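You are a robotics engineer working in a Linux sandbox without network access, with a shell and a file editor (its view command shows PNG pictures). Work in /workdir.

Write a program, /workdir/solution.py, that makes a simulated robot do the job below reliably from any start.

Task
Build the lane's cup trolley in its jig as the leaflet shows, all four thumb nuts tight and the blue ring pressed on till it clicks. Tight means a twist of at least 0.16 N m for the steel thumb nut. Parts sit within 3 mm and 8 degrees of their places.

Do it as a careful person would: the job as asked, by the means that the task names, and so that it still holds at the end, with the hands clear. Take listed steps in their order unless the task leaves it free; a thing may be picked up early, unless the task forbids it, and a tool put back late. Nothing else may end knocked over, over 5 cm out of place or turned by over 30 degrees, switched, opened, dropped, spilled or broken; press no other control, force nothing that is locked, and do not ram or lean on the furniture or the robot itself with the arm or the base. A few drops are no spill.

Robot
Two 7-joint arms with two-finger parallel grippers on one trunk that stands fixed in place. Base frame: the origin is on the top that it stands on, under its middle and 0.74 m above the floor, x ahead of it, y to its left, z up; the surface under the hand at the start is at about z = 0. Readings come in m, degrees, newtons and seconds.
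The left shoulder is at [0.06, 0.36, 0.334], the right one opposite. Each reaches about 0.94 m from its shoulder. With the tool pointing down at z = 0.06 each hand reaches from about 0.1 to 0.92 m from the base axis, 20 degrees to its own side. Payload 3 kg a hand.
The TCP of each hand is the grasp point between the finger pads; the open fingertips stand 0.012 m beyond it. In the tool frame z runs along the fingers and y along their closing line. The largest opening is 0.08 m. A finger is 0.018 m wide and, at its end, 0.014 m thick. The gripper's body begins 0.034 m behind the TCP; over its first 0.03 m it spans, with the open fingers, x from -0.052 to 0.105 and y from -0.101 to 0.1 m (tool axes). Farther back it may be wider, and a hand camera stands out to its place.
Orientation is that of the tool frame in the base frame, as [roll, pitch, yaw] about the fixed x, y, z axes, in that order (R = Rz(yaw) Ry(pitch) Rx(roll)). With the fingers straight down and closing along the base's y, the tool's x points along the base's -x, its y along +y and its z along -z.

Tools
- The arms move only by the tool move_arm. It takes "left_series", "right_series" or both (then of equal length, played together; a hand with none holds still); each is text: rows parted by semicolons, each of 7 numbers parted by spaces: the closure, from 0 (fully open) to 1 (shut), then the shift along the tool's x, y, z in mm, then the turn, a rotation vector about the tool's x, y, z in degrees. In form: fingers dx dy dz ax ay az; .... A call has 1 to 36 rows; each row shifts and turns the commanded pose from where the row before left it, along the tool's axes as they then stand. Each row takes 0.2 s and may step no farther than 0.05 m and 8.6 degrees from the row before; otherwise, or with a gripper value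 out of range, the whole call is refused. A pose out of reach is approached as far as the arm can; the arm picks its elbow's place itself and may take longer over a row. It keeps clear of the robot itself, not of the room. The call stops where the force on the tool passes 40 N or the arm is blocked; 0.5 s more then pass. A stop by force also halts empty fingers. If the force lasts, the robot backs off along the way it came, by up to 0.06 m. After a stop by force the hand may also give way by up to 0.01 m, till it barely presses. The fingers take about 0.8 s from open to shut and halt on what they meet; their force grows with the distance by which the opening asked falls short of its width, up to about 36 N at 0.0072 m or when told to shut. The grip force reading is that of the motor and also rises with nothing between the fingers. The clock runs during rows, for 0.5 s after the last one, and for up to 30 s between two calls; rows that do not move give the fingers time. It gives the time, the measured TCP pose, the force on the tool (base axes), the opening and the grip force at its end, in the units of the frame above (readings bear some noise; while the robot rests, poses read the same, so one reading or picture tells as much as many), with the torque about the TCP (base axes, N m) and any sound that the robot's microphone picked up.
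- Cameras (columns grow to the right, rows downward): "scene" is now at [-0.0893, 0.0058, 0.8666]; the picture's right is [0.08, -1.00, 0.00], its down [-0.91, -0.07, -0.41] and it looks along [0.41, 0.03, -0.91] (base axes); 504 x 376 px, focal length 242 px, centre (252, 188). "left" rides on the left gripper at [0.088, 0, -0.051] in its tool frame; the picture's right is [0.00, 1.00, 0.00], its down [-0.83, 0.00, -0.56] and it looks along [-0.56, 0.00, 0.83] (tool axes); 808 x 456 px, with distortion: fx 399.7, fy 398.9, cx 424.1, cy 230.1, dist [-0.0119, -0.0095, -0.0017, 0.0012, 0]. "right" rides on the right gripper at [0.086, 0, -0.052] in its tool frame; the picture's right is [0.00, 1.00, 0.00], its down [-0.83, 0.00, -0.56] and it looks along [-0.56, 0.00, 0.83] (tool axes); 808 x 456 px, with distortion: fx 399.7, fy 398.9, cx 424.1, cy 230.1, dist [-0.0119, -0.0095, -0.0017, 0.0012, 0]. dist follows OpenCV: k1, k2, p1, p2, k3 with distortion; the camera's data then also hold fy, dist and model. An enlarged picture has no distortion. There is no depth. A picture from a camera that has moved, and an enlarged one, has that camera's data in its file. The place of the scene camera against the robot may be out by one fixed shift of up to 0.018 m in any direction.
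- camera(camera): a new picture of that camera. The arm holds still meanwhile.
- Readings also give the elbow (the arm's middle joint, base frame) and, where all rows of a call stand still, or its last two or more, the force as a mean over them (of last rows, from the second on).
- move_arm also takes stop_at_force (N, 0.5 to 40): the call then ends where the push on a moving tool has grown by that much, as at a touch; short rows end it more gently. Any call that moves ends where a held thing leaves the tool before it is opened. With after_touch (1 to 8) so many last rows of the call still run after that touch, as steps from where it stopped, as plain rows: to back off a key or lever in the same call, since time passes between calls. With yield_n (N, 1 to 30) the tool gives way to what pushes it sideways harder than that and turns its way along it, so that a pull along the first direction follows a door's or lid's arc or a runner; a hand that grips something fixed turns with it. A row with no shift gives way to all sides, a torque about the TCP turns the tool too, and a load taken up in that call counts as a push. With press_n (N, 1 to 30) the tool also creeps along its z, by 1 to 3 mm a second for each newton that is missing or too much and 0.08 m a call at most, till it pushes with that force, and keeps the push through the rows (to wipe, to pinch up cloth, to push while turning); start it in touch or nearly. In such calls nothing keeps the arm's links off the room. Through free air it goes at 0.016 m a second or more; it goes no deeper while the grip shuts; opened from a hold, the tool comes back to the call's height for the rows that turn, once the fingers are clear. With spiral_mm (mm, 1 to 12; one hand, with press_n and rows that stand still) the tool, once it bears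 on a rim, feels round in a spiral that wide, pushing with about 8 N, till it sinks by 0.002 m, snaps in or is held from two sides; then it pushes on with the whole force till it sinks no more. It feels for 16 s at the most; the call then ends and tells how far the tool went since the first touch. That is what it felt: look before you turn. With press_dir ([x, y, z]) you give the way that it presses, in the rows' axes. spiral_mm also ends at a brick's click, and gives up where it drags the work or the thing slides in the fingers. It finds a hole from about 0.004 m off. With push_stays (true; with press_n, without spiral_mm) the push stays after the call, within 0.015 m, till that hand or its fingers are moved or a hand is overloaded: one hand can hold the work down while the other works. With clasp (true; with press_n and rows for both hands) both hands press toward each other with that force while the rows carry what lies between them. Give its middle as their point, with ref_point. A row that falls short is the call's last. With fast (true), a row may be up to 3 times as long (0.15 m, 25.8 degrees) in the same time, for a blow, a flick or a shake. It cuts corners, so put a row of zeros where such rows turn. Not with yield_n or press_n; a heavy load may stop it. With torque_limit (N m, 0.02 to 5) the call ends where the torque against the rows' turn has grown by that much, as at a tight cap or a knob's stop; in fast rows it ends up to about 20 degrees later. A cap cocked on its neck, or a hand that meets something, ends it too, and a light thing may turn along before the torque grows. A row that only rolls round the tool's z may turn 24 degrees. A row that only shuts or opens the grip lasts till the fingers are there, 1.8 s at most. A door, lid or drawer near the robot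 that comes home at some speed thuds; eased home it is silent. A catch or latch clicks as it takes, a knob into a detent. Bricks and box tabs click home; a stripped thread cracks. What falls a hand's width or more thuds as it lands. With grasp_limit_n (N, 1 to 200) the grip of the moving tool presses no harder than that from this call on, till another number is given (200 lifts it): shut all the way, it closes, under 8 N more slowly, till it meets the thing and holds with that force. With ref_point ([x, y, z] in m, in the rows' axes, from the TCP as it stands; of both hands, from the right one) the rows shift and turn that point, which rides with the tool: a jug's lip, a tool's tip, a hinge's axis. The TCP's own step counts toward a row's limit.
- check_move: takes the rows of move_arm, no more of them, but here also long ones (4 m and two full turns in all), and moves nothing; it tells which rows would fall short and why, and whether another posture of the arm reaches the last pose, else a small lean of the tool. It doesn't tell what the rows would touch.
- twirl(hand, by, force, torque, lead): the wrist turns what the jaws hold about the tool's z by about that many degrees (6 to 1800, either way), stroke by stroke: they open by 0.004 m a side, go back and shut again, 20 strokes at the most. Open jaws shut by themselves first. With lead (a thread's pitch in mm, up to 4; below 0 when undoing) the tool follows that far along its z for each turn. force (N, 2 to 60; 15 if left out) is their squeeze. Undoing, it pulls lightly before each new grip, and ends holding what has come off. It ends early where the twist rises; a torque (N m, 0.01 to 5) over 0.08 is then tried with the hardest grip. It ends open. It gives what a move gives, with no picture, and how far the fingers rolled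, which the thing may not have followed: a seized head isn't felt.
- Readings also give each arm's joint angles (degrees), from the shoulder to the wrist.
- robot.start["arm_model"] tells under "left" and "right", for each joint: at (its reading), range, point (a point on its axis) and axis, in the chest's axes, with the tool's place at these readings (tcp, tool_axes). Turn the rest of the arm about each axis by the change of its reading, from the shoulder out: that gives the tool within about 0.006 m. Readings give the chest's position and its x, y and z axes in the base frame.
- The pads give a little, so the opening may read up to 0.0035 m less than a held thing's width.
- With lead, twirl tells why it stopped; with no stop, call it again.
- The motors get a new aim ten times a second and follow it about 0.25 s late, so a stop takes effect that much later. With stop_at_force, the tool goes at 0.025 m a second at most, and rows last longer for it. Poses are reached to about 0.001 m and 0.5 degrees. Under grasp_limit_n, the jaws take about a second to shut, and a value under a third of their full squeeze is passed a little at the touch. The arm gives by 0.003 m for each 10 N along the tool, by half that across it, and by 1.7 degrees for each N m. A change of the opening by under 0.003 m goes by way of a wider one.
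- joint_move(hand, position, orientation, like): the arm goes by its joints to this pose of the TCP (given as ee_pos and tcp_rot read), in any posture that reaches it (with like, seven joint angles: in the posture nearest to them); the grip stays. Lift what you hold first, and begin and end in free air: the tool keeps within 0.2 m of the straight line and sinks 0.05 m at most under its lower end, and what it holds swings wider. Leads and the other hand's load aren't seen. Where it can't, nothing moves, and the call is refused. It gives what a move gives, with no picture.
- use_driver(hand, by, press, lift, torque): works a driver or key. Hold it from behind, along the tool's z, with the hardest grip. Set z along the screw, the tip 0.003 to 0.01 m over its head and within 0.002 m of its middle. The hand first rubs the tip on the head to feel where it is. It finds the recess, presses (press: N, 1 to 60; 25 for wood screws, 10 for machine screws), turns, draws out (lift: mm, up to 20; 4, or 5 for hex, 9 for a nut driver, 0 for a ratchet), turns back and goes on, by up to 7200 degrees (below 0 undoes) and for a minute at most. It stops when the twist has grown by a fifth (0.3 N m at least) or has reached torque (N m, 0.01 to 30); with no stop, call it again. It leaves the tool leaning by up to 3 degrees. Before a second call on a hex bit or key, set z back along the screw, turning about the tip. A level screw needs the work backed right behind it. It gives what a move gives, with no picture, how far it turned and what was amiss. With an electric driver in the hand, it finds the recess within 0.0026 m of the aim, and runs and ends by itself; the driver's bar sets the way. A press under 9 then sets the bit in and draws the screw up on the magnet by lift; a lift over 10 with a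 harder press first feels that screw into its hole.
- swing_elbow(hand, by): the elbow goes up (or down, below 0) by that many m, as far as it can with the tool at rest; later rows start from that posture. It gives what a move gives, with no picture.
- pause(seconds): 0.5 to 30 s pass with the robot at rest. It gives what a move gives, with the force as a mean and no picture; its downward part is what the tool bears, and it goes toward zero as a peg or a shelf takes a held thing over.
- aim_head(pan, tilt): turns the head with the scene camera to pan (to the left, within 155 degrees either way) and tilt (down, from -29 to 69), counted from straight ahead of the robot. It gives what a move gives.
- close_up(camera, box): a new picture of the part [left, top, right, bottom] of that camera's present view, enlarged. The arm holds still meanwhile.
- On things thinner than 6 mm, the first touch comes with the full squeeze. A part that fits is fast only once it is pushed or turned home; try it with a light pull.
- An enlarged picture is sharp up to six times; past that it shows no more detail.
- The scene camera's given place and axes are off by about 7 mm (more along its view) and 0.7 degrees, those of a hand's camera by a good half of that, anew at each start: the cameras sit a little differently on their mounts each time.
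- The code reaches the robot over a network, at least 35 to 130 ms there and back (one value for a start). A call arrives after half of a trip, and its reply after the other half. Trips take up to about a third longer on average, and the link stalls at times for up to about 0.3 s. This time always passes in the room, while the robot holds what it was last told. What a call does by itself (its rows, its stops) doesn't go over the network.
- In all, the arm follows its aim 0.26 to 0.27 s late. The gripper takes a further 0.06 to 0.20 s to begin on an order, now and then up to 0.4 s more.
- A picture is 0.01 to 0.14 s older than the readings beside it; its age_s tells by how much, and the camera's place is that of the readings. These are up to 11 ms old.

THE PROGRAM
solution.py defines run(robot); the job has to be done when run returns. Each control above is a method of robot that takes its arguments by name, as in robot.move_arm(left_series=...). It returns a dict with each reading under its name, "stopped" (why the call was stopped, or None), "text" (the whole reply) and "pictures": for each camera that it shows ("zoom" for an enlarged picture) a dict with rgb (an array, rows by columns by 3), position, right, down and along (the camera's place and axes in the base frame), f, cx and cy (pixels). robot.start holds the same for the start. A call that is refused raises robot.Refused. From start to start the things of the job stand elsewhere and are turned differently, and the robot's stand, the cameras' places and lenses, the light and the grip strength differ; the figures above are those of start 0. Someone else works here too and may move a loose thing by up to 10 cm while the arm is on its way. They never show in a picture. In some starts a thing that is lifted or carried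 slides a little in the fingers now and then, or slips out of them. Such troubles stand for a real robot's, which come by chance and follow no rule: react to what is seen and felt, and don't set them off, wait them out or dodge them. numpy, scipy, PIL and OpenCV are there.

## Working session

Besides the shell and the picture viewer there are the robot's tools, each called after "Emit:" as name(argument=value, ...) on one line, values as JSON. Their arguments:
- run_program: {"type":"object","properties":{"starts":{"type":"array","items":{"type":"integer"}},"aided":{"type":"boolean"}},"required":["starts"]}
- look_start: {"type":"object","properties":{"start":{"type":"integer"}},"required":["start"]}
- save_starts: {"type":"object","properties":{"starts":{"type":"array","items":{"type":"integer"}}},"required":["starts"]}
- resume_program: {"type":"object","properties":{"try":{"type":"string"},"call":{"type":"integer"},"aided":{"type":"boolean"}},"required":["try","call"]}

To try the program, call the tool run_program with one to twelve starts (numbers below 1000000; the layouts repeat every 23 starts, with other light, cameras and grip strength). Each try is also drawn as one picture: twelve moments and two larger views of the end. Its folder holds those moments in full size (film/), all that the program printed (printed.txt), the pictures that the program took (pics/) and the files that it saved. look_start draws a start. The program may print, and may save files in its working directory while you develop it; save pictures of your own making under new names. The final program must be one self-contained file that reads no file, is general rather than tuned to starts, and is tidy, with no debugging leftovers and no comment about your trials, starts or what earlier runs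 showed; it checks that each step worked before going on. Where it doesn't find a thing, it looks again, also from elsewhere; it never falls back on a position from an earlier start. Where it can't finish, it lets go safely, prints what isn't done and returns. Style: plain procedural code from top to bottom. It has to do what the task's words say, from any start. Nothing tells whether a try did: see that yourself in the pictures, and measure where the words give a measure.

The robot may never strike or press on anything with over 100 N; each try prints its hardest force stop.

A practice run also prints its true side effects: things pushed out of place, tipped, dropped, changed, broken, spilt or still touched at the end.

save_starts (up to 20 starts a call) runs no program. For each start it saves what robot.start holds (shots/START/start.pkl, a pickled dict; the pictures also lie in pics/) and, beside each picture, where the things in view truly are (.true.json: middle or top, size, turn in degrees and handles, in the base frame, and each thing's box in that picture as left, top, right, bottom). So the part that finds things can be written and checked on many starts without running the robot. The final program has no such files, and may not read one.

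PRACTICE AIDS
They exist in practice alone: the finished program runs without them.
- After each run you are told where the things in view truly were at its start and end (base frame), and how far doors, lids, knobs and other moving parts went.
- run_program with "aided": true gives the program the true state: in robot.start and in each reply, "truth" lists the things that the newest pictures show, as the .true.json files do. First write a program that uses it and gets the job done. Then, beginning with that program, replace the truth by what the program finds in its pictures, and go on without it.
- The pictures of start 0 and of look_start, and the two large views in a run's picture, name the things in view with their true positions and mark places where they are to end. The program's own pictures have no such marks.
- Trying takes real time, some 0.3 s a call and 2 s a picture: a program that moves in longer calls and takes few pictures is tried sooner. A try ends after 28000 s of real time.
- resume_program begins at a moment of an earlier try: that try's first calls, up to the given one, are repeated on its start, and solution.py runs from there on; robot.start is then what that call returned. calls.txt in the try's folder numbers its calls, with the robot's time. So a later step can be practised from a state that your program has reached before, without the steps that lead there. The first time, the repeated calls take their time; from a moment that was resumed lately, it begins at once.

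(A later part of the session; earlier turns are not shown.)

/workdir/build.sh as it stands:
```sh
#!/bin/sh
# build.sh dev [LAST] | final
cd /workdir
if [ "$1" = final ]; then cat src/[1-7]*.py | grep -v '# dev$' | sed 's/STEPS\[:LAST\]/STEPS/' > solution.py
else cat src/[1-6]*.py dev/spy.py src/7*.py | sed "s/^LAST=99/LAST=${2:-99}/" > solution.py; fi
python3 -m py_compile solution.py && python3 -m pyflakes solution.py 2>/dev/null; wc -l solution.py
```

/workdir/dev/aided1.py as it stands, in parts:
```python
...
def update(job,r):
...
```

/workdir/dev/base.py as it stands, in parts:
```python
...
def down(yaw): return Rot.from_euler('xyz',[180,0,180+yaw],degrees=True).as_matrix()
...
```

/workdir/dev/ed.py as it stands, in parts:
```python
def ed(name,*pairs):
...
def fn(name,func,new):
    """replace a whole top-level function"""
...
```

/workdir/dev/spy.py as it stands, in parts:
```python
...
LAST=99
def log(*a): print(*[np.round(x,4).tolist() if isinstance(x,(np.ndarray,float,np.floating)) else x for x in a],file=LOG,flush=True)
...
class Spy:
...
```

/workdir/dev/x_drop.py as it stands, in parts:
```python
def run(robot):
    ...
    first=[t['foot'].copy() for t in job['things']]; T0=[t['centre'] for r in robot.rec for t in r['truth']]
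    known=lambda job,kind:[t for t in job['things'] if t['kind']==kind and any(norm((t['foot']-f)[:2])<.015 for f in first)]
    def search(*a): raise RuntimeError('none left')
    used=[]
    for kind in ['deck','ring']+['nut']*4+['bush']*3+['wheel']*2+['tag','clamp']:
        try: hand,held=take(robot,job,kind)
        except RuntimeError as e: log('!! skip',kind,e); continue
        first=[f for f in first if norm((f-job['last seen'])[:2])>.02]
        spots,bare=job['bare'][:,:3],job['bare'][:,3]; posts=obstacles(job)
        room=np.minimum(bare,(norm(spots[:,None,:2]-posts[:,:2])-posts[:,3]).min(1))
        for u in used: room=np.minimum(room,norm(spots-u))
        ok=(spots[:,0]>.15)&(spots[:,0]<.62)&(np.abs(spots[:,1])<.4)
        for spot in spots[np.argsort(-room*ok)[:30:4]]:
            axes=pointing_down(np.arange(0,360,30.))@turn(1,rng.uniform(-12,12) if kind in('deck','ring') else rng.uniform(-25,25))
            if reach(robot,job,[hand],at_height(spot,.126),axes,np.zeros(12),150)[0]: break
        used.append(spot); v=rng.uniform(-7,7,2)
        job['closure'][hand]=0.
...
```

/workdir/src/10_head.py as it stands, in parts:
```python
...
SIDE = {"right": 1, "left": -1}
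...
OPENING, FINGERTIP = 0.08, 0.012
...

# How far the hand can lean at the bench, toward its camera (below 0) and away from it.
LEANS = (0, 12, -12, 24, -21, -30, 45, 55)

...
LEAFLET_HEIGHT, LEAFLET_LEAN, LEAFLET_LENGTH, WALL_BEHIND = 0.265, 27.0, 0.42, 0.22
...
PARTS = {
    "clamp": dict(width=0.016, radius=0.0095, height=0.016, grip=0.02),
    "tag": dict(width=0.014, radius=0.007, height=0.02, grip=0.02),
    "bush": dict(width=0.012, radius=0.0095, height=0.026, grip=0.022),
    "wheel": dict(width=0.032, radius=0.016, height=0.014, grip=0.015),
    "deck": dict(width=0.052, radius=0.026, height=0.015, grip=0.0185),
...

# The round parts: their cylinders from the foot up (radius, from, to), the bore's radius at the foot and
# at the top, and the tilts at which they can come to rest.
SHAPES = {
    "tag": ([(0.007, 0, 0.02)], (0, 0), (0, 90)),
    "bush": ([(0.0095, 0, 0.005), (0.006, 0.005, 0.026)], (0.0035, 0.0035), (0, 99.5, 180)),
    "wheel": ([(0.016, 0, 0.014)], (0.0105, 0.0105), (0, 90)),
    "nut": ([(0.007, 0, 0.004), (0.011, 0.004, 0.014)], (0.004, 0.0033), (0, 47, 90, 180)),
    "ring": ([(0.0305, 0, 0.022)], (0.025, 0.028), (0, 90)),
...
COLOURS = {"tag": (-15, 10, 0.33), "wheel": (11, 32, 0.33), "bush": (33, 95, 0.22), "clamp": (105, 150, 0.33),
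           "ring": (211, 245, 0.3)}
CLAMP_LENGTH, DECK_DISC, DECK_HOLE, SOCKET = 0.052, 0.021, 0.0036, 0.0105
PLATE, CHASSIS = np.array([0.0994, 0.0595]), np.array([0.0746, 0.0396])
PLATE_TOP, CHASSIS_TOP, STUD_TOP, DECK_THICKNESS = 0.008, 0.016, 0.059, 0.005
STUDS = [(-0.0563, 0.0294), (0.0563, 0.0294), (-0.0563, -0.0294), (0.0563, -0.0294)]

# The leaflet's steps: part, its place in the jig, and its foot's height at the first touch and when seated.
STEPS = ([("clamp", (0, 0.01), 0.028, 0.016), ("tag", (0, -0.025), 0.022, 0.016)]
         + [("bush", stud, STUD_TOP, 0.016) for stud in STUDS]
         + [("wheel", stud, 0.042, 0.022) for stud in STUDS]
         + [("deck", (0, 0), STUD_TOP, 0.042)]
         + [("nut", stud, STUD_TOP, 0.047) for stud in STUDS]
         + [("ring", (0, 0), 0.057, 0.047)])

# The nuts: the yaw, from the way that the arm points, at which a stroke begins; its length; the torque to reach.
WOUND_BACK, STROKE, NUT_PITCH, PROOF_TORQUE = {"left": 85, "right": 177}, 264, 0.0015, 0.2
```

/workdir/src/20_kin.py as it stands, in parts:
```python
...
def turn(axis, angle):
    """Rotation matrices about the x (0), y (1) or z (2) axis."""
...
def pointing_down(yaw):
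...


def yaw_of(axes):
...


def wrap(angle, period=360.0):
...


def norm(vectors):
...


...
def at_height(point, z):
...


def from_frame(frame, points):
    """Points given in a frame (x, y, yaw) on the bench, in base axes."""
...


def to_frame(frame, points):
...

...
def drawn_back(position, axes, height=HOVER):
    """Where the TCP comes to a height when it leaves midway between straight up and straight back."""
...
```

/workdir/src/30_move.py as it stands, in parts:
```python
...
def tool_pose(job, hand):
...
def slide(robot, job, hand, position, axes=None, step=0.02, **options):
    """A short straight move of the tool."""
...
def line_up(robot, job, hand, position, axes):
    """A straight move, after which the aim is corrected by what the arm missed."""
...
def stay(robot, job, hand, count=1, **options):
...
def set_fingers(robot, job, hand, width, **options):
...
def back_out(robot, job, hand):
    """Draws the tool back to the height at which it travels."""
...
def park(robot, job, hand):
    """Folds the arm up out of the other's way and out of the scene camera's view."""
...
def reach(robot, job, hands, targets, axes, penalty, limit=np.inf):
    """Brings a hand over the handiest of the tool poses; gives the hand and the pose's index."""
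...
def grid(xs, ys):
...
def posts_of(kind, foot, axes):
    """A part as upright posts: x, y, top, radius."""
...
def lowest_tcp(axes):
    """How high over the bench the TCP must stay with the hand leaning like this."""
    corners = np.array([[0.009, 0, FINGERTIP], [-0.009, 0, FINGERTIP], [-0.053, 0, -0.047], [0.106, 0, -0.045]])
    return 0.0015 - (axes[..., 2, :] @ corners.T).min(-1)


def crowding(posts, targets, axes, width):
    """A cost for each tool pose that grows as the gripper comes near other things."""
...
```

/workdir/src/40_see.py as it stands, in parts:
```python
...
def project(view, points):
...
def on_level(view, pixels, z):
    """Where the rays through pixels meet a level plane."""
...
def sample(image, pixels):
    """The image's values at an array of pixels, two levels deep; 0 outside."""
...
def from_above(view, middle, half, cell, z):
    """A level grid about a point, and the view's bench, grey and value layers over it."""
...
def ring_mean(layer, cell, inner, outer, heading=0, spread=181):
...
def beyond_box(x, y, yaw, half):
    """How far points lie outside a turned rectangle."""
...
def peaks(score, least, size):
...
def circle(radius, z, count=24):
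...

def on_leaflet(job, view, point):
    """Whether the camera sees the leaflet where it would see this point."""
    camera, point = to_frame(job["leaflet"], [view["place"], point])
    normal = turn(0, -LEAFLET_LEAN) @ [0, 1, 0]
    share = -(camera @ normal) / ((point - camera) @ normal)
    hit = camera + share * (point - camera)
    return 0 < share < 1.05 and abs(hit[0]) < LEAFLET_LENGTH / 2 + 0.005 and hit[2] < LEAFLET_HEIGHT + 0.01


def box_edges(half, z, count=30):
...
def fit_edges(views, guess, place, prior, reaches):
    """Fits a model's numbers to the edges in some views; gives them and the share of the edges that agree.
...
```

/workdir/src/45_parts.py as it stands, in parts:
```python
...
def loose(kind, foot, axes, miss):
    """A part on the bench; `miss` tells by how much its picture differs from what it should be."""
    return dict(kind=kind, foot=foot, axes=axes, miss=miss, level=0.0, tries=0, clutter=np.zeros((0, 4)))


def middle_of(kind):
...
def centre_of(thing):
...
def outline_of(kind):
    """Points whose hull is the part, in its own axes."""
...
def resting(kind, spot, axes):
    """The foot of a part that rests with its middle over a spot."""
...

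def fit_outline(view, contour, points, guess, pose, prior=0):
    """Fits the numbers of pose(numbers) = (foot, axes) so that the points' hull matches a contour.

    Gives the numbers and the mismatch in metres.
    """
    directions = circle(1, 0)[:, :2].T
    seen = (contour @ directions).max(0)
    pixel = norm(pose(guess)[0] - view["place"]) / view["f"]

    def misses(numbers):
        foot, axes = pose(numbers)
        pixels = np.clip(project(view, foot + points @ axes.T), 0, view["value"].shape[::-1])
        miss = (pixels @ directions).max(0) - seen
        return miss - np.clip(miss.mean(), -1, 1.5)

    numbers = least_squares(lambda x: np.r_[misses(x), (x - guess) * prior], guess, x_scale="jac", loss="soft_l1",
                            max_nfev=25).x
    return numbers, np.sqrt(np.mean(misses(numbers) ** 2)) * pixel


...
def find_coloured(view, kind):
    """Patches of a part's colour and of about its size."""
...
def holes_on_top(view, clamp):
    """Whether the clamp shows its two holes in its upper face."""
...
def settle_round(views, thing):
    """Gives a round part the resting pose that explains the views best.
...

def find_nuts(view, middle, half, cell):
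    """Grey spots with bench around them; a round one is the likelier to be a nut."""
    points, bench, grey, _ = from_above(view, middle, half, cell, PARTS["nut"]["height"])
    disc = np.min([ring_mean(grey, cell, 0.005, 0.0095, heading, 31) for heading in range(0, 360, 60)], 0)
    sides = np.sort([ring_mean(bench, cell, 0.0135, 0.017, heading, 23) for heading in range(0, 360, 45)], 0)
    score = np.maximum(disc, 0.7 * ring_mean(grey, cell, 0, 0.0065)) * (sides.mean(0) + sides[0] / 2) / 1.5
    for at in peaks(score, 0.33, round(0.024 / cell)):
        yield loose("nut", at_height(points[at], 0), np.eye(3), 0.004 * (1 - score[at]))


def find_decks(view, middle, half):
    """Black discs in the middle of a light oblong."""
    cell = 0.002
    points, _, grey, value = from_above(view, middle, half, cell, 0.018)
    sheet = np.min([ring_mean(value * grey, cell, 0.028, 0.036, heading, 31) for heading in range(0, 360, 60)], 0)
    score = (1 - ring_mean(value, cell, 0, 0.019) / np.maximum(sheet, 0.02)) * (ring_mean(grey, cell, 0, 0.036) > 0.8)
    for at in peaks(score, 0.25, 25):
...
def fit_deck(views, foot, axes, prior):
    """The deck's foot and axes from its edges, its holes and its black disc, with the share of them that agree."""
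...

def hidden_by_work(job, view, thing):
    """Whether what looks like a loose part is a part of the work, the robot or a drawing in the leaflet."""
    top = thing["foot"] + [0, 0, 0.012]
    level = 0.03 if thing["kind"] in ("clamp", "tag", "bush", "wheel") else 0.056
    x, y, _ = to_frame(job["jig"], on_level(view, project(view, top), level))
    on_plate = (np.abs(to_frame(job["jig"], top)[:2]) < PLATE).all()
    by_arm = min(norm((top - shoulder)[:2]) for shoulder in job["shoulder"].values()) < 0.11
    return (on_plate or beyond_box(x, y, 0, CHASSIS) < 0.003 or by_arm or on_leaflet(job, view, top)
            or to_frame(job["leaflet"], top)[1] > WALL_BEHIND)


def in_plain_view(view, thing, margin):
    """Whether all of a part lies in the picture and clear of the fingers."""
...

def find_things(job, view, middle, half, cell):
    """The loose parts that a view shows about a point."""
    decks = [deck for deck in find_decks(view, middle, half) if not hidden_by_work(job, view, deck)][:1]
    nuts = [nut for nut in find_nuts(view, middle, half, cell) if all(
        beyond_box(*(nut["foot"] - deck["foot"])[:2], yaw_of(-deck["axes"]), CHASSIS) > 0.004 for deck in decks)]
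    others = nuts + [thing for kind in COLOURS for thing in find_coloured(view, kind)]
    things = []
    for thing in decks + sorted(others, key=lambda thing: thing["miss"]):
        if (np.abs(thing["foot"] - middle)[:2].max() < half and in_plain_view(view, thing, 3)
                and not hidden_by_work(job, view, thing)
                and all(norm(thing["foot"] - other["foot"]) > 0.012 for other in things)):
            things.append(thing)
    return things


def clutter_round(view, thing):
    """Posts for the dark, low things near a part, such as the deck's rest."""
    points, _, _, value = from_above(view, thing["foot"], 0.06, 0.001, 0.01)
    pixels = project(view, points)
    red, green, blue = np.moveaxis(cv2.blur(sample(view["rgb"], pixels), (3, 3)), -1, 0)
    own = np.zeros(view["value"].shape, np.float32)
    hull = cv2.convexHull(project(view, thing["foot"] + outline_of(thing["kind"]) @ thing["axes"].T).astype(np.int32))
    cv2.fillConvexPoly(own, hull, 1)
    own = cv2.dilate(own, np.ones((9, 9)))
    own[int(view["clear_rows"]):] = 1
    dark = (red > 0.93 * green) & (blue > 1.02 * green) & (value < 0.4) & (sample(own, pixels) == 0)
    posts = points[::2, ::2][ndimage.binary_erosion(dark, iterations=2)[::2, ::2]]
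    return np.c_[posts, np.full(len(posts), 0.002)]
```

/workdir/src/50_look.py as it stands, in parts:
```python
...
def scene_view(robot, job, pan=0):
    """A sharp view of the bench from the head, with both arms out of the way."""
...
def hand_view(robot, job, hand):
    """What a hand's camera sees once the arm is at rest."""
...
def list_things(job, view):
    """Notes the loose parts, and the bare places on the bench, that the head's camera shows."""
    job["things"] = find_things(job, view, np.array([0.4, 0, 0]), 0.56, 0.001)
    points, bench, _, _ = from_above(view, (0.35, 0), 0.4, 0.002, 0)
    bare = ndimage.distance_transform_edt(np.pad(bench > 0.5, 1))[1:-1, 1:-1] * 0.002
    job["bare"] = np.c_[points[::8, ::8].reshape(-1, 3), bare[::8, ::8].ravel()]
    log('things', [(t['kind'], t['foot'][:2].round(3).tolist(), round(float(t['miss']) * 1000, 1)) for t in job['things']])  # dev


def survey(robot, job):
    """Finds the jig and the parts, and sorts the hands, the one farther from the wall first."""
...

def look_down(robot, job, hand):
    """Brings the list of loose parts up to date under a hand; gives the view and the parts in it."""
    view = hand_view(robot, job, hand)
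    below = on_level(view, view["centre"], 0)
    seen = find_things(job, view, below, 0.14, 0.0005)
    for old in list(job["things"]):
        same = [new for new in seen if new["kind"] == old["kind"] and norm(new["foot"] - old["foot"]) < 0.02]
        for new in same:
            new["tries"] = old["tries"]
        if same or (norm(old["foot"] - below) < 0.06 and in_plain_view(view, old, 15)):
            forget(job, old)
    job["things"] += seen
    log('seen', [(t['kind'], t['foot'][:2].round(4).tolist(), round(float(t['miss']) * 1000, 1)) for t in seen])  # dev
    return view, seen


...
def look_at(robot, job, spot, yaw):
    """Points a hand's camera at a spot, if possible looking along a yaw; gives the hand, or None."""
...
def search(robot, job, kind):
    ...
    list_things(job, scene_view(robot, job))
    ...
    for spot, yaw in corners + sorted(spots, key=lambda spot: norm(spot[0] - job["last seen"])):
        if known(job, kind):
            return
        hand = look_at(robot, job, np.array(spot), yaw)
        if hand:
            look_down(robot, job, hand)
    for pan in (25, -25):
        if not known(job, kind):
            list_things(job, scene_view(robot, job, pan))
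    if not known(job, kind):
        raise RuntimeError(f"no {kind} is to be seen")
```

```bash
cd /workdir; cat > /tmp/e.py <<'E'
exec(open('dev/ed.py').read())
ed('10','(0.0035, 0.0035), (0, 99.5, 180))','(0.0035, 0.0035), (0, 99.5))',
 '''# How far the hand can lean at the bench, toward its camera (below 0) and away from it.
LEANS = (0, 12, -12, 24, -21, -30, 45, 55)''','''# How far the hand can lean at the bench, toward its camera (below 0) and away from it.
LEANS = (0, 12, -12, 24, -21, -30, 45, 52)''',
 '''# The round parts: their''','''EITHER_WAY_UP = ("clamp", "tag", "wheel")

# The round parts: their''',
 '''0.019),
}

EITHER''','''0.019),
}
EITHER''',
 'STUD_TOP, DECK_THICKNESS = 0.008, 0.016, 0.059, 0.005','DECK_TOP, STUD_TOP, DECK_THICKNESS = 0.008, 0.016, 0.047, 0.059, 0.005',
 '''its foot's height at the first touch and when seated.''','''its foot's height at the first touch and when let down.''',
 '("nut", stud, STUD_TOP, 0.047)','("nut", stud, STUD_TOP, 0.0528)',
 '("ring", (0, 0), 0.057, 0.047)','("ring", (0, 0), 0.057, DECK_TOP)',
 '264, 0.0015, 0.2\n','''264, 0.001, 0.2


class Dropped(Exception):
    """A part is no longer where it should be, in the fingers or in its place."""
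''')
fn('30','note','''
def holding(job, hand, width):
    return abs(job["now"][hand + "_grip_width"] - width + 0.001) < 0.004


def note(job, hand, reply):
    """Keeps the readings and the pose from which the hand's next rows will count, and watches a held part."""
    job["now"] = reply
    if reply["stopped"] or "commanded pose is now the measured one" in reply["text"]:
        job["aim"][hand] = tool_pose(job, hand)
    if job["held"] and not holding(job, job["held"]["hand"], job["held"]["width"]):
        raise Dropped
    return reply
''')
fn('30','obstacles','''
def built_parts(job):
    """The kind, foot and axes of each part that is in the jig."""
    return [(kind, from_frame(job["jig"], (*place, DECK_TOP if kind == "nut" else seat)), turn(2, job["jig"][2]))
            for kind, place, _, seat in job["built"]]


def obstacles(job):
    """Posts for the jig, what is built in it and the loose things."""
    plate = grid(np.linspace(-0.093, 0.093, 16), np.linspace(-0.0525, 0.0525, 9)) + [0, 0, 0.014]
    studs = [(*stud, STUD_TOP) for stud in STUDS]
    posts = [np.c_[from_frame(job["jig"], plate), [0.009] * len(plate)], np.c_[from_frame(job["jig"], studs), [0.004] * 4]]
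    posts += [posts_of(*part) for part in built_parts(job)]
    posts += [posts_of(thing["kind"], thing["foot"], thing["axes"]) for thing in job["things"]]
    return np.vstack(posts)
''')
ed('30','How high over the bench the TCP must stay','How high over a flat surface the TCP must stay')
fn('40','on_leaflet','''
def on_leaflet(job, view, point):
    """Whether the camera sees the leaflet where it would see this point."""
    camera, point = to_frame(job["leaflet"], [view["place"], point])
    normal = turn(0, -LEAFLET_LEAN) @ [0, 1, 0]
    share = -(camera @ normal) / ((point - camera) @ normal)
    hit = camera + share * (point - camera)
    return share > 0 and abs(hit[0]) < LEAFLET_LENGTH / 2 + 0.005 and 0 < hit[2] < LEAFLET_HEIGHT + 0.01
''')
ed('45','miss=miss, level=0.0, tries=0, clutter=np.zeros((0, 4)))','miss=miss, level=0.0)',
'''def fit_outline(''','''def shadow_of(view, kind, foot, axes, grow):
    """The pixels that a part covers, and so many more round them."""
    mask = np.zeros(view["value"].shape, np.uint8)
    cv2.fillConvexPoly(mask, cv2.convexHull(project(view, foot + outline_of(kind) @ axes.T).astype(np.int32)), 1)
    return cv2.dilate(mask, np.ones((2 * grow + 1,) * 2)) > 0


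def fit_outline(''')
fn('45','find_nuts','''
def find_nuts(view, middle, half, cell):
    """Grey spots with bench around them; a round one is the likelier to be a nut."""
    rim = circle(PARTS["nut"]["width"] / 2, PARTS["nut"]["height"], 48)
    points, bench, grey, _ = from_above(view, middle, half, cell, rim[0, 2])
    disc = np.min([ring_mean(grey, cell, 0.005, 0.0095, heading, 31) for heading in range(0, 360, 60)], 0)
    sides = np.sort([ring_mean(bench, cell, 0.0135, 0.017, heading, 23) for heading in range(0, 360, 45)], 0)
    score = np.maximum(disc, 0.7 * ring_mean(grey, cell, 0, 0.0065)) * (sides.mean(0) + sides[0] / 2) / 1.5

    def place(numbers, _):
        return view, rim + at_height(numbers, 0), circle(1, 0, 48), np.zeros(48), np.ones(48, bool)

    for at in peaks(score, 0.42, round(0.024 / cell)):
        spot, _ = fit_edges([view], points[at][:2], place, 300, (3, 2))
        yield loose("nut", at_height(spot, 0), np.eye(3), 0.004 * (1 - score[at]))
''')
fn('45','hidden_by_work','''
def lift_onto_work(job, view, thing):
    """Moves a part along the line of sight onto the deck, the chassis or the jig's plate, if it shows there."""
    pixel = project(view, centre_of(thing))
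    decked = any(step[0] == "deck" for step in job["built"])
    for level, half in [(DECK_TOP, CHASSIS)] * decked + [(CHASSIS_TOP, CHASSIS), (PLATE_TOP, PLATE)]:
        spot = on_level(view, pixel, level + middle_of(thing["kind"])[2])
        if beyond_box(*to_frame(job["jig"], spot)[:2], 0, half) < 0.002:
            thing.update(foot=at_height(spot, level), level=level)
            return


def out_of_bounds(job, view, thing):
    """Whether what looks like a loose part belongs to the work, the robot, the leaflet or the wall."""
    centre = centre_of(thing)
    by_arm = min(norm((centre - shoulder)[:2]) for shoulder in job["shoulder"].values()) < 0.11
    return ((thing["level"] > 0 and thing["kind"] != job["lost"]) or by_arm or on_leaflet(job, view, centre)
            or to_frame(job["leaflet"], centre)[1] > WALL_BEHIND)
''')
fn('45','find_things','''
def find_things(job, view, middle, half, cell):
    """The loose parts that a view shows about a point. Built parts are blanked out of the view's colours."""
    def sifted(things):
        for thing in things:
            lift_onto_work(job, view, thing)
            if (np.abs(thing["foot"] - middle)[:2].max() < half and in_plain_view(view, thing, 3)
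                    and not out_of_bounds(job, view, thing)):
                yield thing

    for kind, foot, axes in built_parts(job):
        if kind in COLOURS:
            view["colours"][kind] &= ~shadow_of(view, kind, foot, axes, 4)
    found = list(sifted(find_decks(view, middle, half)))[:1]
    nuts = [nut for nut in find_nuts(view, middle, half, cell) if all(
        beyond_box(*(nut["foot"] - deck["foot"])[:2], yaw_of(-deck["axes"]), CHASSIS) > 0.004 for deck in found)]
    others = nuts + [thing for kind in COLOURS for thing in find_coloured(view, kind)]
    for thing in sorted(sifted(others), key=lambda thing: thing["miss"]):
        if all(norm(thing["foot"] - other["foot"]) > 0.012 for other in found):
            found.append(thing)
    return found
''')
fn('45','clutter_round','''
def clutter_round(view, thing):
    """Posts for the grey and dark things near a part on the bench, such as the deck's rest."""
    points, _, grey, _ = from_above(view, thing["foot"], 0.06, 0.001, 0.01)
    skipped = shadow_of(view, thing["kind"], thing["foot"], thing["axes"], 5)
    skipped[int(view["clear_rows"]):] = True
    taken = (grey > 0.7) & (sample(skipped.astype(np.float32), project(view, points)) == 0) & (thing["level"] < 0.004)
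    posts = points[::3, ::3][ndimage.binary_erosion(taken, iterations=2)[::3, ::3]]
    return np.c_[posts, np.full(len(posts), 0.003)]
''')
fn('50','look_down','''
def alike(one, other, within):
    return one["kind"] == other["kind"] and norm((centre_of(one) - centre_of(other))[:2]) < within


def look_down(robot, job, hand):
    """Brings the list of loose parts up to date under a hand; gives the view."""
    view = hand_view(robot, job, hand)
    below = on_level(view, view["centre"], 0)
    seen = find_things(job, view, below, 0.14, 0.0005)
    unseen = [old for old in job["things"] if not any(alike(old, new, 0.02) for new in seen)]
    job["things"] = seen + [old for old in unseen if norm(old["foot"] - below) > 0.06 or not in_plain_view(view, old, 15)]
    log('seen', [(t['kind'], t['foot'].round(4).tolist(), round(float(t['miss']) * 1000, 1)) for t in seen])  # dev
    return view
''')
fn('50','forget','''
def single_out(job, thing):
    """Takes the entry for a part off the list of loose parts; gives it, or None."""
    job["things"].sort(key=lambda other: (other["kind"] != thing["kind"], norm(centre_of(other) - centre_of(thing))))
    return job["things"].pop(0) if job["things"] and alike(job["things"][0], thing, 0.02) else None
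''')
fn('50','known','''
def misses_at(job, thing):
    """The vain tries at a part in this place."""
    return [miss for miss in job["misses"] if alike(miss, thing, 0.015)]


def known(job, kind, misses=np.inf):
    """The listed parts of a kind that have been tried in vain no more than so often."""
    return [thing for thing in job["things"] if thing["kind"] == kind and len(misses_at(job, thing)) <= misses]
''')
ed('50','''        if known(job, kind):
            return
''','''        if known(job, kind, 0):
            return
''','''        if not known(job, kind):
            list_things(job, scene_view(robot, job, pan))
    if not known(job, kind):
        raise RuntimeError(f"no {kind} is to be seen")''','''        if not known(job, kind):
            list_things(job, scene_view(robot, job, pan))


def choose(robot, job, kind):
    """The part to try next: one that lies on the jig, else a near and plain one."""
    if not known(job, kind) or (known(job, kind, 3) and not known(job, kind, 2)):
        search(robot, job, kind)
    if not known(job, kind):
        raise RuntimeError(f"no {kind} is to be seen")
    return min(known(job, kind), key=lambda thing: norm(thing["foot"] - job["last seen"]) + 100 * thing["miss"]
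               + 0.6 * len(misses_at(job, thing)) - (thing["level"] > 0))''',
 "t['foot'][:2].round(3).tolist()","t['foot'].round(3).tolist()")
E
python3 /tmp/e.py; sed -i 's/shadow_of/cover_of/g' src/*.py; cat > src/55_take.py <<'E'
# ---------------------------------------------------------------- taking and putting down

def opening_for(width, spare):
    return np.minimum(width + spare, OPENING - 0.002)


def in_tool_axes(thing, axes):
    """A part's axes in the tool's; one that fits either way up counts as the way that is the easier to stand up."""
    turned = np.swapaxes(axes, -1, -2) @ thing["axes"]
    flipped = (turned[..., 2] @ [0.2, 0, -1] < 0) & (thing["kind"] in EITHER_WAY_UP)
    return turned @ turn(0, 180 * flipped)


def lean_of(turned):
    """The hand's lean at which a held part is upright; nan if it is held by its ends."""
    lean = wrap(np.degrees(np.arctan2(turned[..., 0, 2], -turned[..., 2, 2])) - 11) + 11
    return np.where(np.abs(turned[..., 1, 2]) < 0.5, lean, np.nan)


def grips(job, thing, clutter):
    """The ways to take a part, as arrays of TCP positions, tool axes, the part's widths, openings and costs.

    A part that has fallen over is best taken with the hand leaning, so that leaning the other way stands it up.
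    """
    kind, part, up = thing["kind"], PARTS[thing["kind"]], thing["axes"][:, 2]
    upright, lying = up[2] > 0.8, abs(up[2]) <= 0.8
    pace = 180 if 0.3 < up[2] <= 0.8 else 90 if lying or kind == "clamp" else 15
    yaws, leans, _ = grid(np.arange(0, 360, pace), [0] if kind == "deck" else LEANS).T
    frame = thing["axes"] if upright else turn(2, np.degrees(np.arctan2(up[1], up[0])))
    axes = frame @ pointing_down(yaws) @ turn(1, leans)
    turned = in_tool_axes(thing, axes)
    needed = lean_of(turned)
    widths = np.where(np.isnan(needed), part["height"], part["width"])
    widths[(kind == "clamp") & (np.abs(turned[:, 1, 0]) > 0.9)] = CLAMP_LENGTH
    shortfall = np.nan_to_num(np.abs(needed - np.clip(needed, min(LEANS), max(LEANS))), nan=110)
    costs = np.where(np.abs(needed) < 5, 0, 110 + np.abs(leans) + 3 * shortfall) + 40 * (widths == CLAMP_LENGTH)
    for miss in misses_at(job, thing):
        costs = costs + 100 * (np.abs(axes[:, :, 1] @ miss["closing"]) > 0.9)

    pad = part["grip"] - 0.006 if upright else np.where(np.isnan(needed), 0.5, 0.73)[:, None] * part["height"]
    targets = centre_of(thing) + (pad - part["height"] / 2) * (axes @ turned)[:, :, 2] - 0.006 * axes[:, :, 2]
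    targets[:, 2] = np.maximum(targets[:, 2], thing["level"] + lowest_tcp(axes))
    spare_depth = centre_of(thing)[2] + (0 if lying else part["height"] / 2 - 0.003) - targets[:, 2] + lowest_tcp(axes)
    posts = np.vstack([obstacles(job), clutter])
    posts = posts[(posts[:, 2] > thing["level"] + 0.002) & (norm(posts[:, :2] - thing["foot"][:2]) < 0.2)]
    posts = np.vstack([posts, [9, 9, 0, 0]])
    lifts, spares, _ = grid([0, 0.004, 0.008], [0.016, 0.008]).T
    costs = np.array([costs + crowding(posts, targets + [0, 0, lift], axes, opening_for(widths, spare))
                      + np.where(lift < spare_depth - 0.002, 6000 * lift, np.inf) + 3000 * (0.016 - spare)
                      for lift, spare in zip(lifts, spares)])
    best = costs.argmin(0)
    return dict(target=targets + np.outer(lifts[best], [0, 0, 1]), axes=axes, width=widths,
                opening=opening_for(widths, spares[best]), cost=costs.min(0))


def settle_deck(view, deck):
    """Puts the deck where its edges are, with its lowest corner on the bench or on its rest."""
    foot, axes, share = fit_deck([view], deck["foot"], deck["axes"], np.array([10, 10, 30, 3, 3, 1]))
    lowest = (foot + (grid([-1, 1], [-1, 1]) * [*CHASSIS, 0]) @ axes.T)[:, 2].min()
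    sight = foot - view["place"]
    deck["foot"], deck["axes"] = foot - sight / sight[2] * (lowest if lowest < 0.006 else 0), axes
    log('deck', foot, deck['foot'], yaw_of(-axes), np.degrees(np.arccos(axes[2, 2])), lowest, share)  # dev
    return share > 0.4


def settle(job, views, thing):
    """Works out from the views how a part lies; tells whether it is there and whether its pose is beyond doubt."""
    kind, sighting = thing["kind"], single_out(job, thing)
    if kind in SHAPES:
        share, margin = settle_round(views, thing)
        upright = thing["axes"][2, 2] > 0.99
        if sighting and upright and norm(sighting["foot"] - thing["foot"]) < 0.0015:
            thing["foot"] = sighting["foot"]
        if len(views) == 1:
            return share > 0.25, upright and share > 0.5 and not job["mishap"]
        return share > 0.4, margin > 0.04 or len(views) > 2
    if not sighting:
        return False, False
    thing.update(sighting)
    if kind == "deck":
        return settle_deck(views[-1], thing), True
    on_side = sum(not holes_on_top(view, thing) for view in views) > len(views) / 2
    if on_side:
        axes = thing["axes"] @ turn(0, 90)
        thing.update(foot=resting(kind, thing["foot"], axes), axes=axes)
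    return True, len(views) > 1 or not (on_side or job["mishap"])


def hover_over(robot, job, thing):
    """Brings a hand over a part and looks at it until it is plain how it lies; gives the hand and its grip."""
    views, clutter, sure = [], np.zeros((0, 4)), True
    single_out(job, thing)
    for look in range(1, 7):
        hand, index, ways = None, None, grips(job, thing, clutter)
        if sure:
            hand, index = reach(robot, job, job["hands"], ways["target"], ways["axes"], ways["cost"])
            log('== hover', thing['kind'], thing['foot'], hand, index, None if index is None else ways['cost'][index])  # dev
        if not hand and (not sure or len(views) < 2):
            sight = views[-1]["axes"][:, 2] if views else thing["foot"]
            hand = look_at(robot, job, centre_of(thing), np.degrees(np.arctan2(sight[1], sight[0])) + 110)
        if not hand:
            break
        views.append(look_down(robot, job, hand))
        there, sure = settle(job, views, thing)
        if not there:
            return None, None
        if sure and index is not None:
            planned, ways = ways["cost"][index], grips(job, thing, clutter_round(views[-1], thing))
            likeness = (ways["axes"] * job["aim"][hand][1]).sum((1, 2))
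            grip = {name: values[likeness.argmax()] for name, values in ways.items()}
            log('   grip', likeness.max(), grip['cost'], grip['target'], grip['opening'])  # dev
            if likeness.max() > 2.95 and grip["cost"] < planned + 15 * look ** 2:
                return hand, grip
        clutter = clutter_round(views[-1], thing)
    job["things"].append(thing)
    return None, None


def close_on(robot, job, hand, thing, grip):
    """Goes down to a part, grips it and lifts it; tells whether it is in the hand."""
    target, axes, top = grip["target"], grip["axes"], 2 * centre_of(thing)[2] - thing["level"]
    set_fingers(robot, job, hand, grip["opening"])
    slide(robot, job, hand, drawn_back(target, axes, target[2] + 0.04), axes)
    stopped = slide(robot, job, hand, target, axes, step=0.005, stop_at_force=8)["stopped"]
    position, axes = tool_pose(job, hand)
    if not stopped or position[2] - FINGERTIP < top - 0.004:
        set_fingers(robot, job, hand, 0)
        if holding(job, hand, grip["width"]):
            turned, centre = in_tool_axes(thing, axes), (centre_of(thing) - position) @ axes * [1, 0, 1]
            job["held"] = dict(kind=thing["kind"], hand=hand, width=grip["width"], axes=turned,
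                               foot=centre - turned @ middle_of(thing["kind"]))
            log('   held', job['held']['foot'] * 1000, lean_of(turned))  # dev
            if not slide(robot, job, hand, drawn_back(*job["aim"][hand]), step=0.012)["stopped"]:
                return True
    log('!! grip failed', stopped)  # dev
    job["held"] = None
    set_fingers(robot, job, hand, grip["opening"])
    back_out(robot, job, hand)
    return False


def take(robot, job, kind):
    """Picks a part up."""
    for _ in range(12):
        thing = choose(robot, job, kind)
        job["last seen"] = thing["foot"]
        hand, grip = hover_over(robot, job, thing)
        if hand and close_on(robot, job, hand, thing, grip):
            return
        log('!! miss', kind, hand)  # dev
        job["misses"].append(dict(thing, closing=grip["axes"][:, 1] if hand else np.zeros(3)))
        job["things"] += [thing] * bool(hand)
        job["mishap"] = job["mishap"] or bool(hand)
    raise RuntimeError(f"the {kind} can't be picked up")


def let_go(robot, job, hand, width):
    job["held"] = None
    set_fingers(robot, job, hand, opening_for(width, 0.008))
    back_out(robot, job, hand)


def put_down(robot, job):
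    """Stands the held part, as upright as may be, on a bare place of the bench where it is easy to take."""
    held, posts = job["held"], obstacles(job)
    kind, hand = held["kind"], held["hand"]
    spots, bare = job["bare"][:, :3], job["bare"][:, 3]
    room = np.minimum(bare, (norm(spots[:, None, :2] - posts[:, :2]) - posts[:, 3]).min(1))
    room -= {"deck": norm(CHASSIS), "clamp": CLAMP_LENGTH / 2}.get(kind, PARTS[kind]["radius"])
    stretch = sum(np.abs(norm((spots - job["shoulder"][arm])[:, :2]) - 0.5) for arm in (hand, job["hands"][0]))
    lean = np.clip(np.nan_to_num(lean_of(held["axes"])), min(LEANS), max(LEANS))
    axes = pointing_down(np.arange(0, 360, 15.0)) @ turn(1, lean)
    points = (held["foot"] + outline_of(kind) @ held["axes"].T) @ axes[0, 2]
    for spot in spots[np.argsort(stretch - 8 * np.minimum(room, 0.05))[:60:3]]:
        targets = spot - axes @ centre_of(held)
        targets[:, 2] = max(-points.min(), lowest_tcp(axes[0]) - 0.0015)
        costs = crowding(posts, targets, axes, opening_for(held["width"], 0.016))
        _, index = reach(robot, job, [hand], targets, axes, costs, 150)
        log('== put down', spot, index, lean_of(held['axes']))  # dev
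        if index is not None:
            slide(robot, job, hand, drawn_back(targets[index], axes[index], targets[index, 2] + 0.012))
            slide(robot, job, hand, targets[index] - [0, 0, 0.001], step=0.003, stop_at_force=4)
            let_go(robot, job, hand, held["width"])
            job["things"].append(loose(kind, spot, turn(2, yaw_of(-axes[index] @ held["axes"])), 0.0))
            job["last seen"] = spot
            return
    raise RuntimeError(f"there is no place to put the {kind} down")


E
cat > src/60_work.py <<'E'
# ---------------------------------------------------------------- building

def carrying_poses(held, foot, yaws):
    """Tool poses that bring a held part upright to a place, at each of some yaws."""
    axes = turn(2, yaws) @ held["axes"].T
    return foot - axes @ held["foot"], axes


def foot_height(job):
    position, axes = tool_pose(job, job["held"]["hand"])
    return (position + axes @ job["held"]["foot"])[2]


def bring_over(robot, job, step):
    """Carries the held part over its place; gives its yaw there, or None if this grip or this hand won't do."""
    (kind, place, _, seat), held = step, job["held"]
    hand, chassis = held["hand"], job["chassis"][held["hand"]]
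    if not abs(lean_of(held["axes"])) < 5 or (kind == "nut" and hand != job["hands"][0]):
        return None
    foot = from_frame(chassis, (*place, seat))
    yaws = chassis[2] + np.arange(0, 360, 180 if kind in ("clamp", "deck") else 15)
    if kind == "nut":
        outward = foot - job["shoulder"][hand]
        yaws = np.array([np.degrees(np.arctan2(outward[1], outward[0])) + WOUND_BACK[hand] - yaw_of(held["axes"].T)])
    targets, axes = carrying_poses(held, foot, yaws)
    costs = crowding(obstacles(job), targets, axes, opening_for(held["width"], 0.008)) if kind != "nut" else np.zeros(1)
    _, index = reach(robot, job, [hand], targets, axes, costs)
    log('== over', kind, hand, index, None if index is None else costs[index])  # dev
    return None if index is None else yaws[index]


def see_deck_in_hand(robot, job):
    """Corrects how the deck lies in the fingers by what the hand's camera shows."""
    held = job["held"]
    view = hand_view(robot, job, held["hand"])
    position, axes = tool_pose(job, held["hand"])
    foot, turned, share = fit_deck([dict(view, clear_rows=len(view["rgb"]))], position + axes @ held["foot"],
                                   axes @ held["axes"], np.array([100, 100, 100, 20, 20, 3]))
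    log('   deck in hand', held['foot'] * 1000, (foot - position) @ axes * 1000, Rotation.from_matrix(turned @ (axes @ held['axes']).T).as_rotvec(degrees=True), share)  # dev
    if share > 0.35:
        held["foot"], held["axes"] = (foot - position) @ axes, axes.T @ turned


def lower_in(robot, job, step, yaw):
    """Lowers the held part onto its place, feeling for the way if it meets a rim; tells whether it went in."""
    (kind, place, touch, seat), hand = step, job["held"]["hand"]
    if kind == "deck":
        see_deck_in_hand(robot, job)
    target, axes = carrying_poses(job["held"], from_frame(job["chassis"][hand], (*place, seat)), yaw)
    above = target + [0, 0, touch - seat + 0.004]
    slide(robot, job, hand, above + [0, 0, 0.02], axes)
    line_up(robot, job, hand, above, axes)
    text = slide(robot, job, hand, at_height(job["aim"][hand][0], target[2] - 0.003), step=0.004, stop_at_force=6)["text"]
    log('   lowered', foot_height(job), seat)  # dev
    if "snap" not in text and (kind == "ring" or foot_height(job) > seat + 0.002):
        text = stay(robot, job, hand, 10, press_n=22 if kind == "ring" else 10, spiral_mm=4, press_dir=(-axes[2]).tolist())["text"]
        job["aim"][hand] = tool_pose(job, hand)
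        log('   spiralled', foot_height(job), seat)  # dev
    return "snap" in text or foot_height(job) < seat + 0.0025


def roll(robot, job, hand, angle, pace, sink=0.0, **options):
    """Turns the tool about its own axis, with a row for the fingers before and a row of rest after.

    Tells whether the torque ended the turn.
    """
    count = int(np.ceil(abs(angle) / pace))
    closure = job["closure"][hand]
    rows = [(0, 0)] + [(sink / count, angle / count)] * count + [(0, 0)]
    position, axes = job["aim"][hand]
    job["aim"][hand] = position + sink * axes[:, 2], axes @ turn(2, angle)
    text = ";".join(f"{closure:.3f} 0 0 {depth * 1000:.3f} 0 0 {by:.3f}" for depth, by in rows)
    return "torque" in (note(job, hand, robot.move_arm(**{hand + "_series": text}, **options))["stopped"] or "")


def tighten(robot, job, hand, step):
    """Runs a nut down its stud and tightens it until it holds against the proof torque."""
    def wind_back():
        job["closure"][hand] = 1 - (width + 0.009) / OPENING
        turned = wrap(start - yaw_of(job["aim"][hand][1]) - 150) + 150
        sink = np.clip(job["aim"][hand][0][2] - DECK_TOP - grip, 0, NUT_PITCH * turned / 360)
        roll(robot, job, hand, -turned, 24, sink)

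    width, grip, start = PARTS["nut"]["width"], 0.016, yaw_of(job["aim"][hand][1])
    job["held"] = None
    set_fingers(robot, job, hand, width + 0.009)
    line_up(robot, job, hand, from_frame(job["chassis"][hand], (*step[1], step[3] + grip - 0.001)), pointing_down(start))
    for _ in range(18):
        job["closure"][hand] = 1 - (width - 0.003) / OPENING
        seated = roll(robot, job, hand, STROKE, 24, torque_limit=0.07)
        if job["now"][hand + "_grip_width"] < width - 0.0015:
            raise Dropped
        wind_back()
        if seated:
            set_fingers(robot, job, hand, 0, grasp_limit_n=36)
            roll(robot, job, hand, 60, 4)
            wind_back()
            set_fingers(robot, job, hand, 0)
            tight = roll(robot, job, hand, 60, 2, torque_limit=PROOF_TORQUE)
            log('   proof', tight or None)  # dev
            if tight:
                return
            wind_back()
    raise RuntimeError("a nut turns on and on without getting tight")


def in_place(robot, job, hand, step):
    """Whether a coloured part shows in its place now that the hand has left it."""
    kind, place, _, seat = step
    view, chassis = hand_view(robot, job, hand), job["chassis"][hand]
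    share = view["colours"][kind][cover_of(view, kind, from_frame(chassis, (*place, seat)), turn(2, chassis[2]), 0)].mean()
    log('   in place', kind, share)  # dev
    return share > 0.2


def fit_part(robot, job, step):
    """Fetches a part and fits it. One that won't go in is put down and taken anew; one that falls is looked for."""
    kind = step[0]
    for _ in range(8):
        try:
            take(robot, job, kind)
            hand, width = job["held"]["hand"], job["held"]["width"]
            yaw = bring_over(robot, job, step)
            if yaw is not None and lower_in(robot, job, step, yaw):
                if kind == "nut":
                    tighten(robot, job, hand, step)
                let_go(robot, job, hand, width)
                if kind in COLOURS and not in_place(robot, job, hand, step):
                    raise Dropped
                job["built"].append(step)
                job["lost"] = None
                return
            log('!! not in' if yaw is not None else '   hand over')  # dev
            job["mishap"] = job["mishap"] or yaw is not None
            back_out(robot, job, hand)
            put_down(robot, job)
        except Dropped:
            log('!! dropped')  # dev
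            job.update(held=None, lost=kind, mishap=True)
            for hand in SIDE:
                if job["closure"][hand] > 1 - opening_for(PARTS[kind]["width"], 0.008) / OPENING:
                    let_go(robot, job, hand, PARTS[kind]["width"])
            list_things(job, scene_view(robot, job))
    raise RuntimeError(f"the {kind} won't go in")


def stand_clear(robot, job):
    """Puts down what is still held and folds both arms away."""
    try:
        if job["held"]:
            back_out(robot, job, job["held"]["hand"])
            put_down(robot, job)
    except (Dropped, RuntimeError, robot.Refused):
        print("The held part could not be put down.")
    job["held"] = None
    for hand in SIDE:
        try:
            park(robot, job, hand)
        except (RuntimeError, robot.Refused) as trouble:
            print("Not clear:", trouble)


E
cat > src/70_run.py <<'E'
def run(robot):
    robot = Spy(robot)  # dev
    start = robot.start
    job = {"now": start, "closure": dict.fromkeys(SIDE, 0.0), "limits": np.array(start["arm_model"]["right"]["range"]),
           "shoulder": {hand: np.add(start["chest position"], start["arm_model"][hand]["point"][0]) for hand in SIDE},
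           "leaflet": (9.0, 0.0, -90.0), "scene shift": np.zeros(3), "fix": {}, "chassis": {},
           "things": [], "misses": [], "built": [], "held": None, "lost": None, "mishap": False,
           "last seen": np.array([0.35, 0.0, 0.0])}
    job["aim"] = {hand: tool_pose(job, hand) for hand in SIDE}
    robot.job = job  # dev
    try:
        survey(robot, job)
        for step in STEPS[:LAST]:
            fit_part(robot, job, step)
        print("The trolley is built.")
    except (RuntimeError, robot.Refused) as trouble:
        print("Stopped:", trouble)
        print("Not done:", ", ".join(step[0] for step in STEPS[len(job["built"]):]))
    stand_clear(robot, job)
E
./build.sh dev
```

```text
1571 solution.py
```

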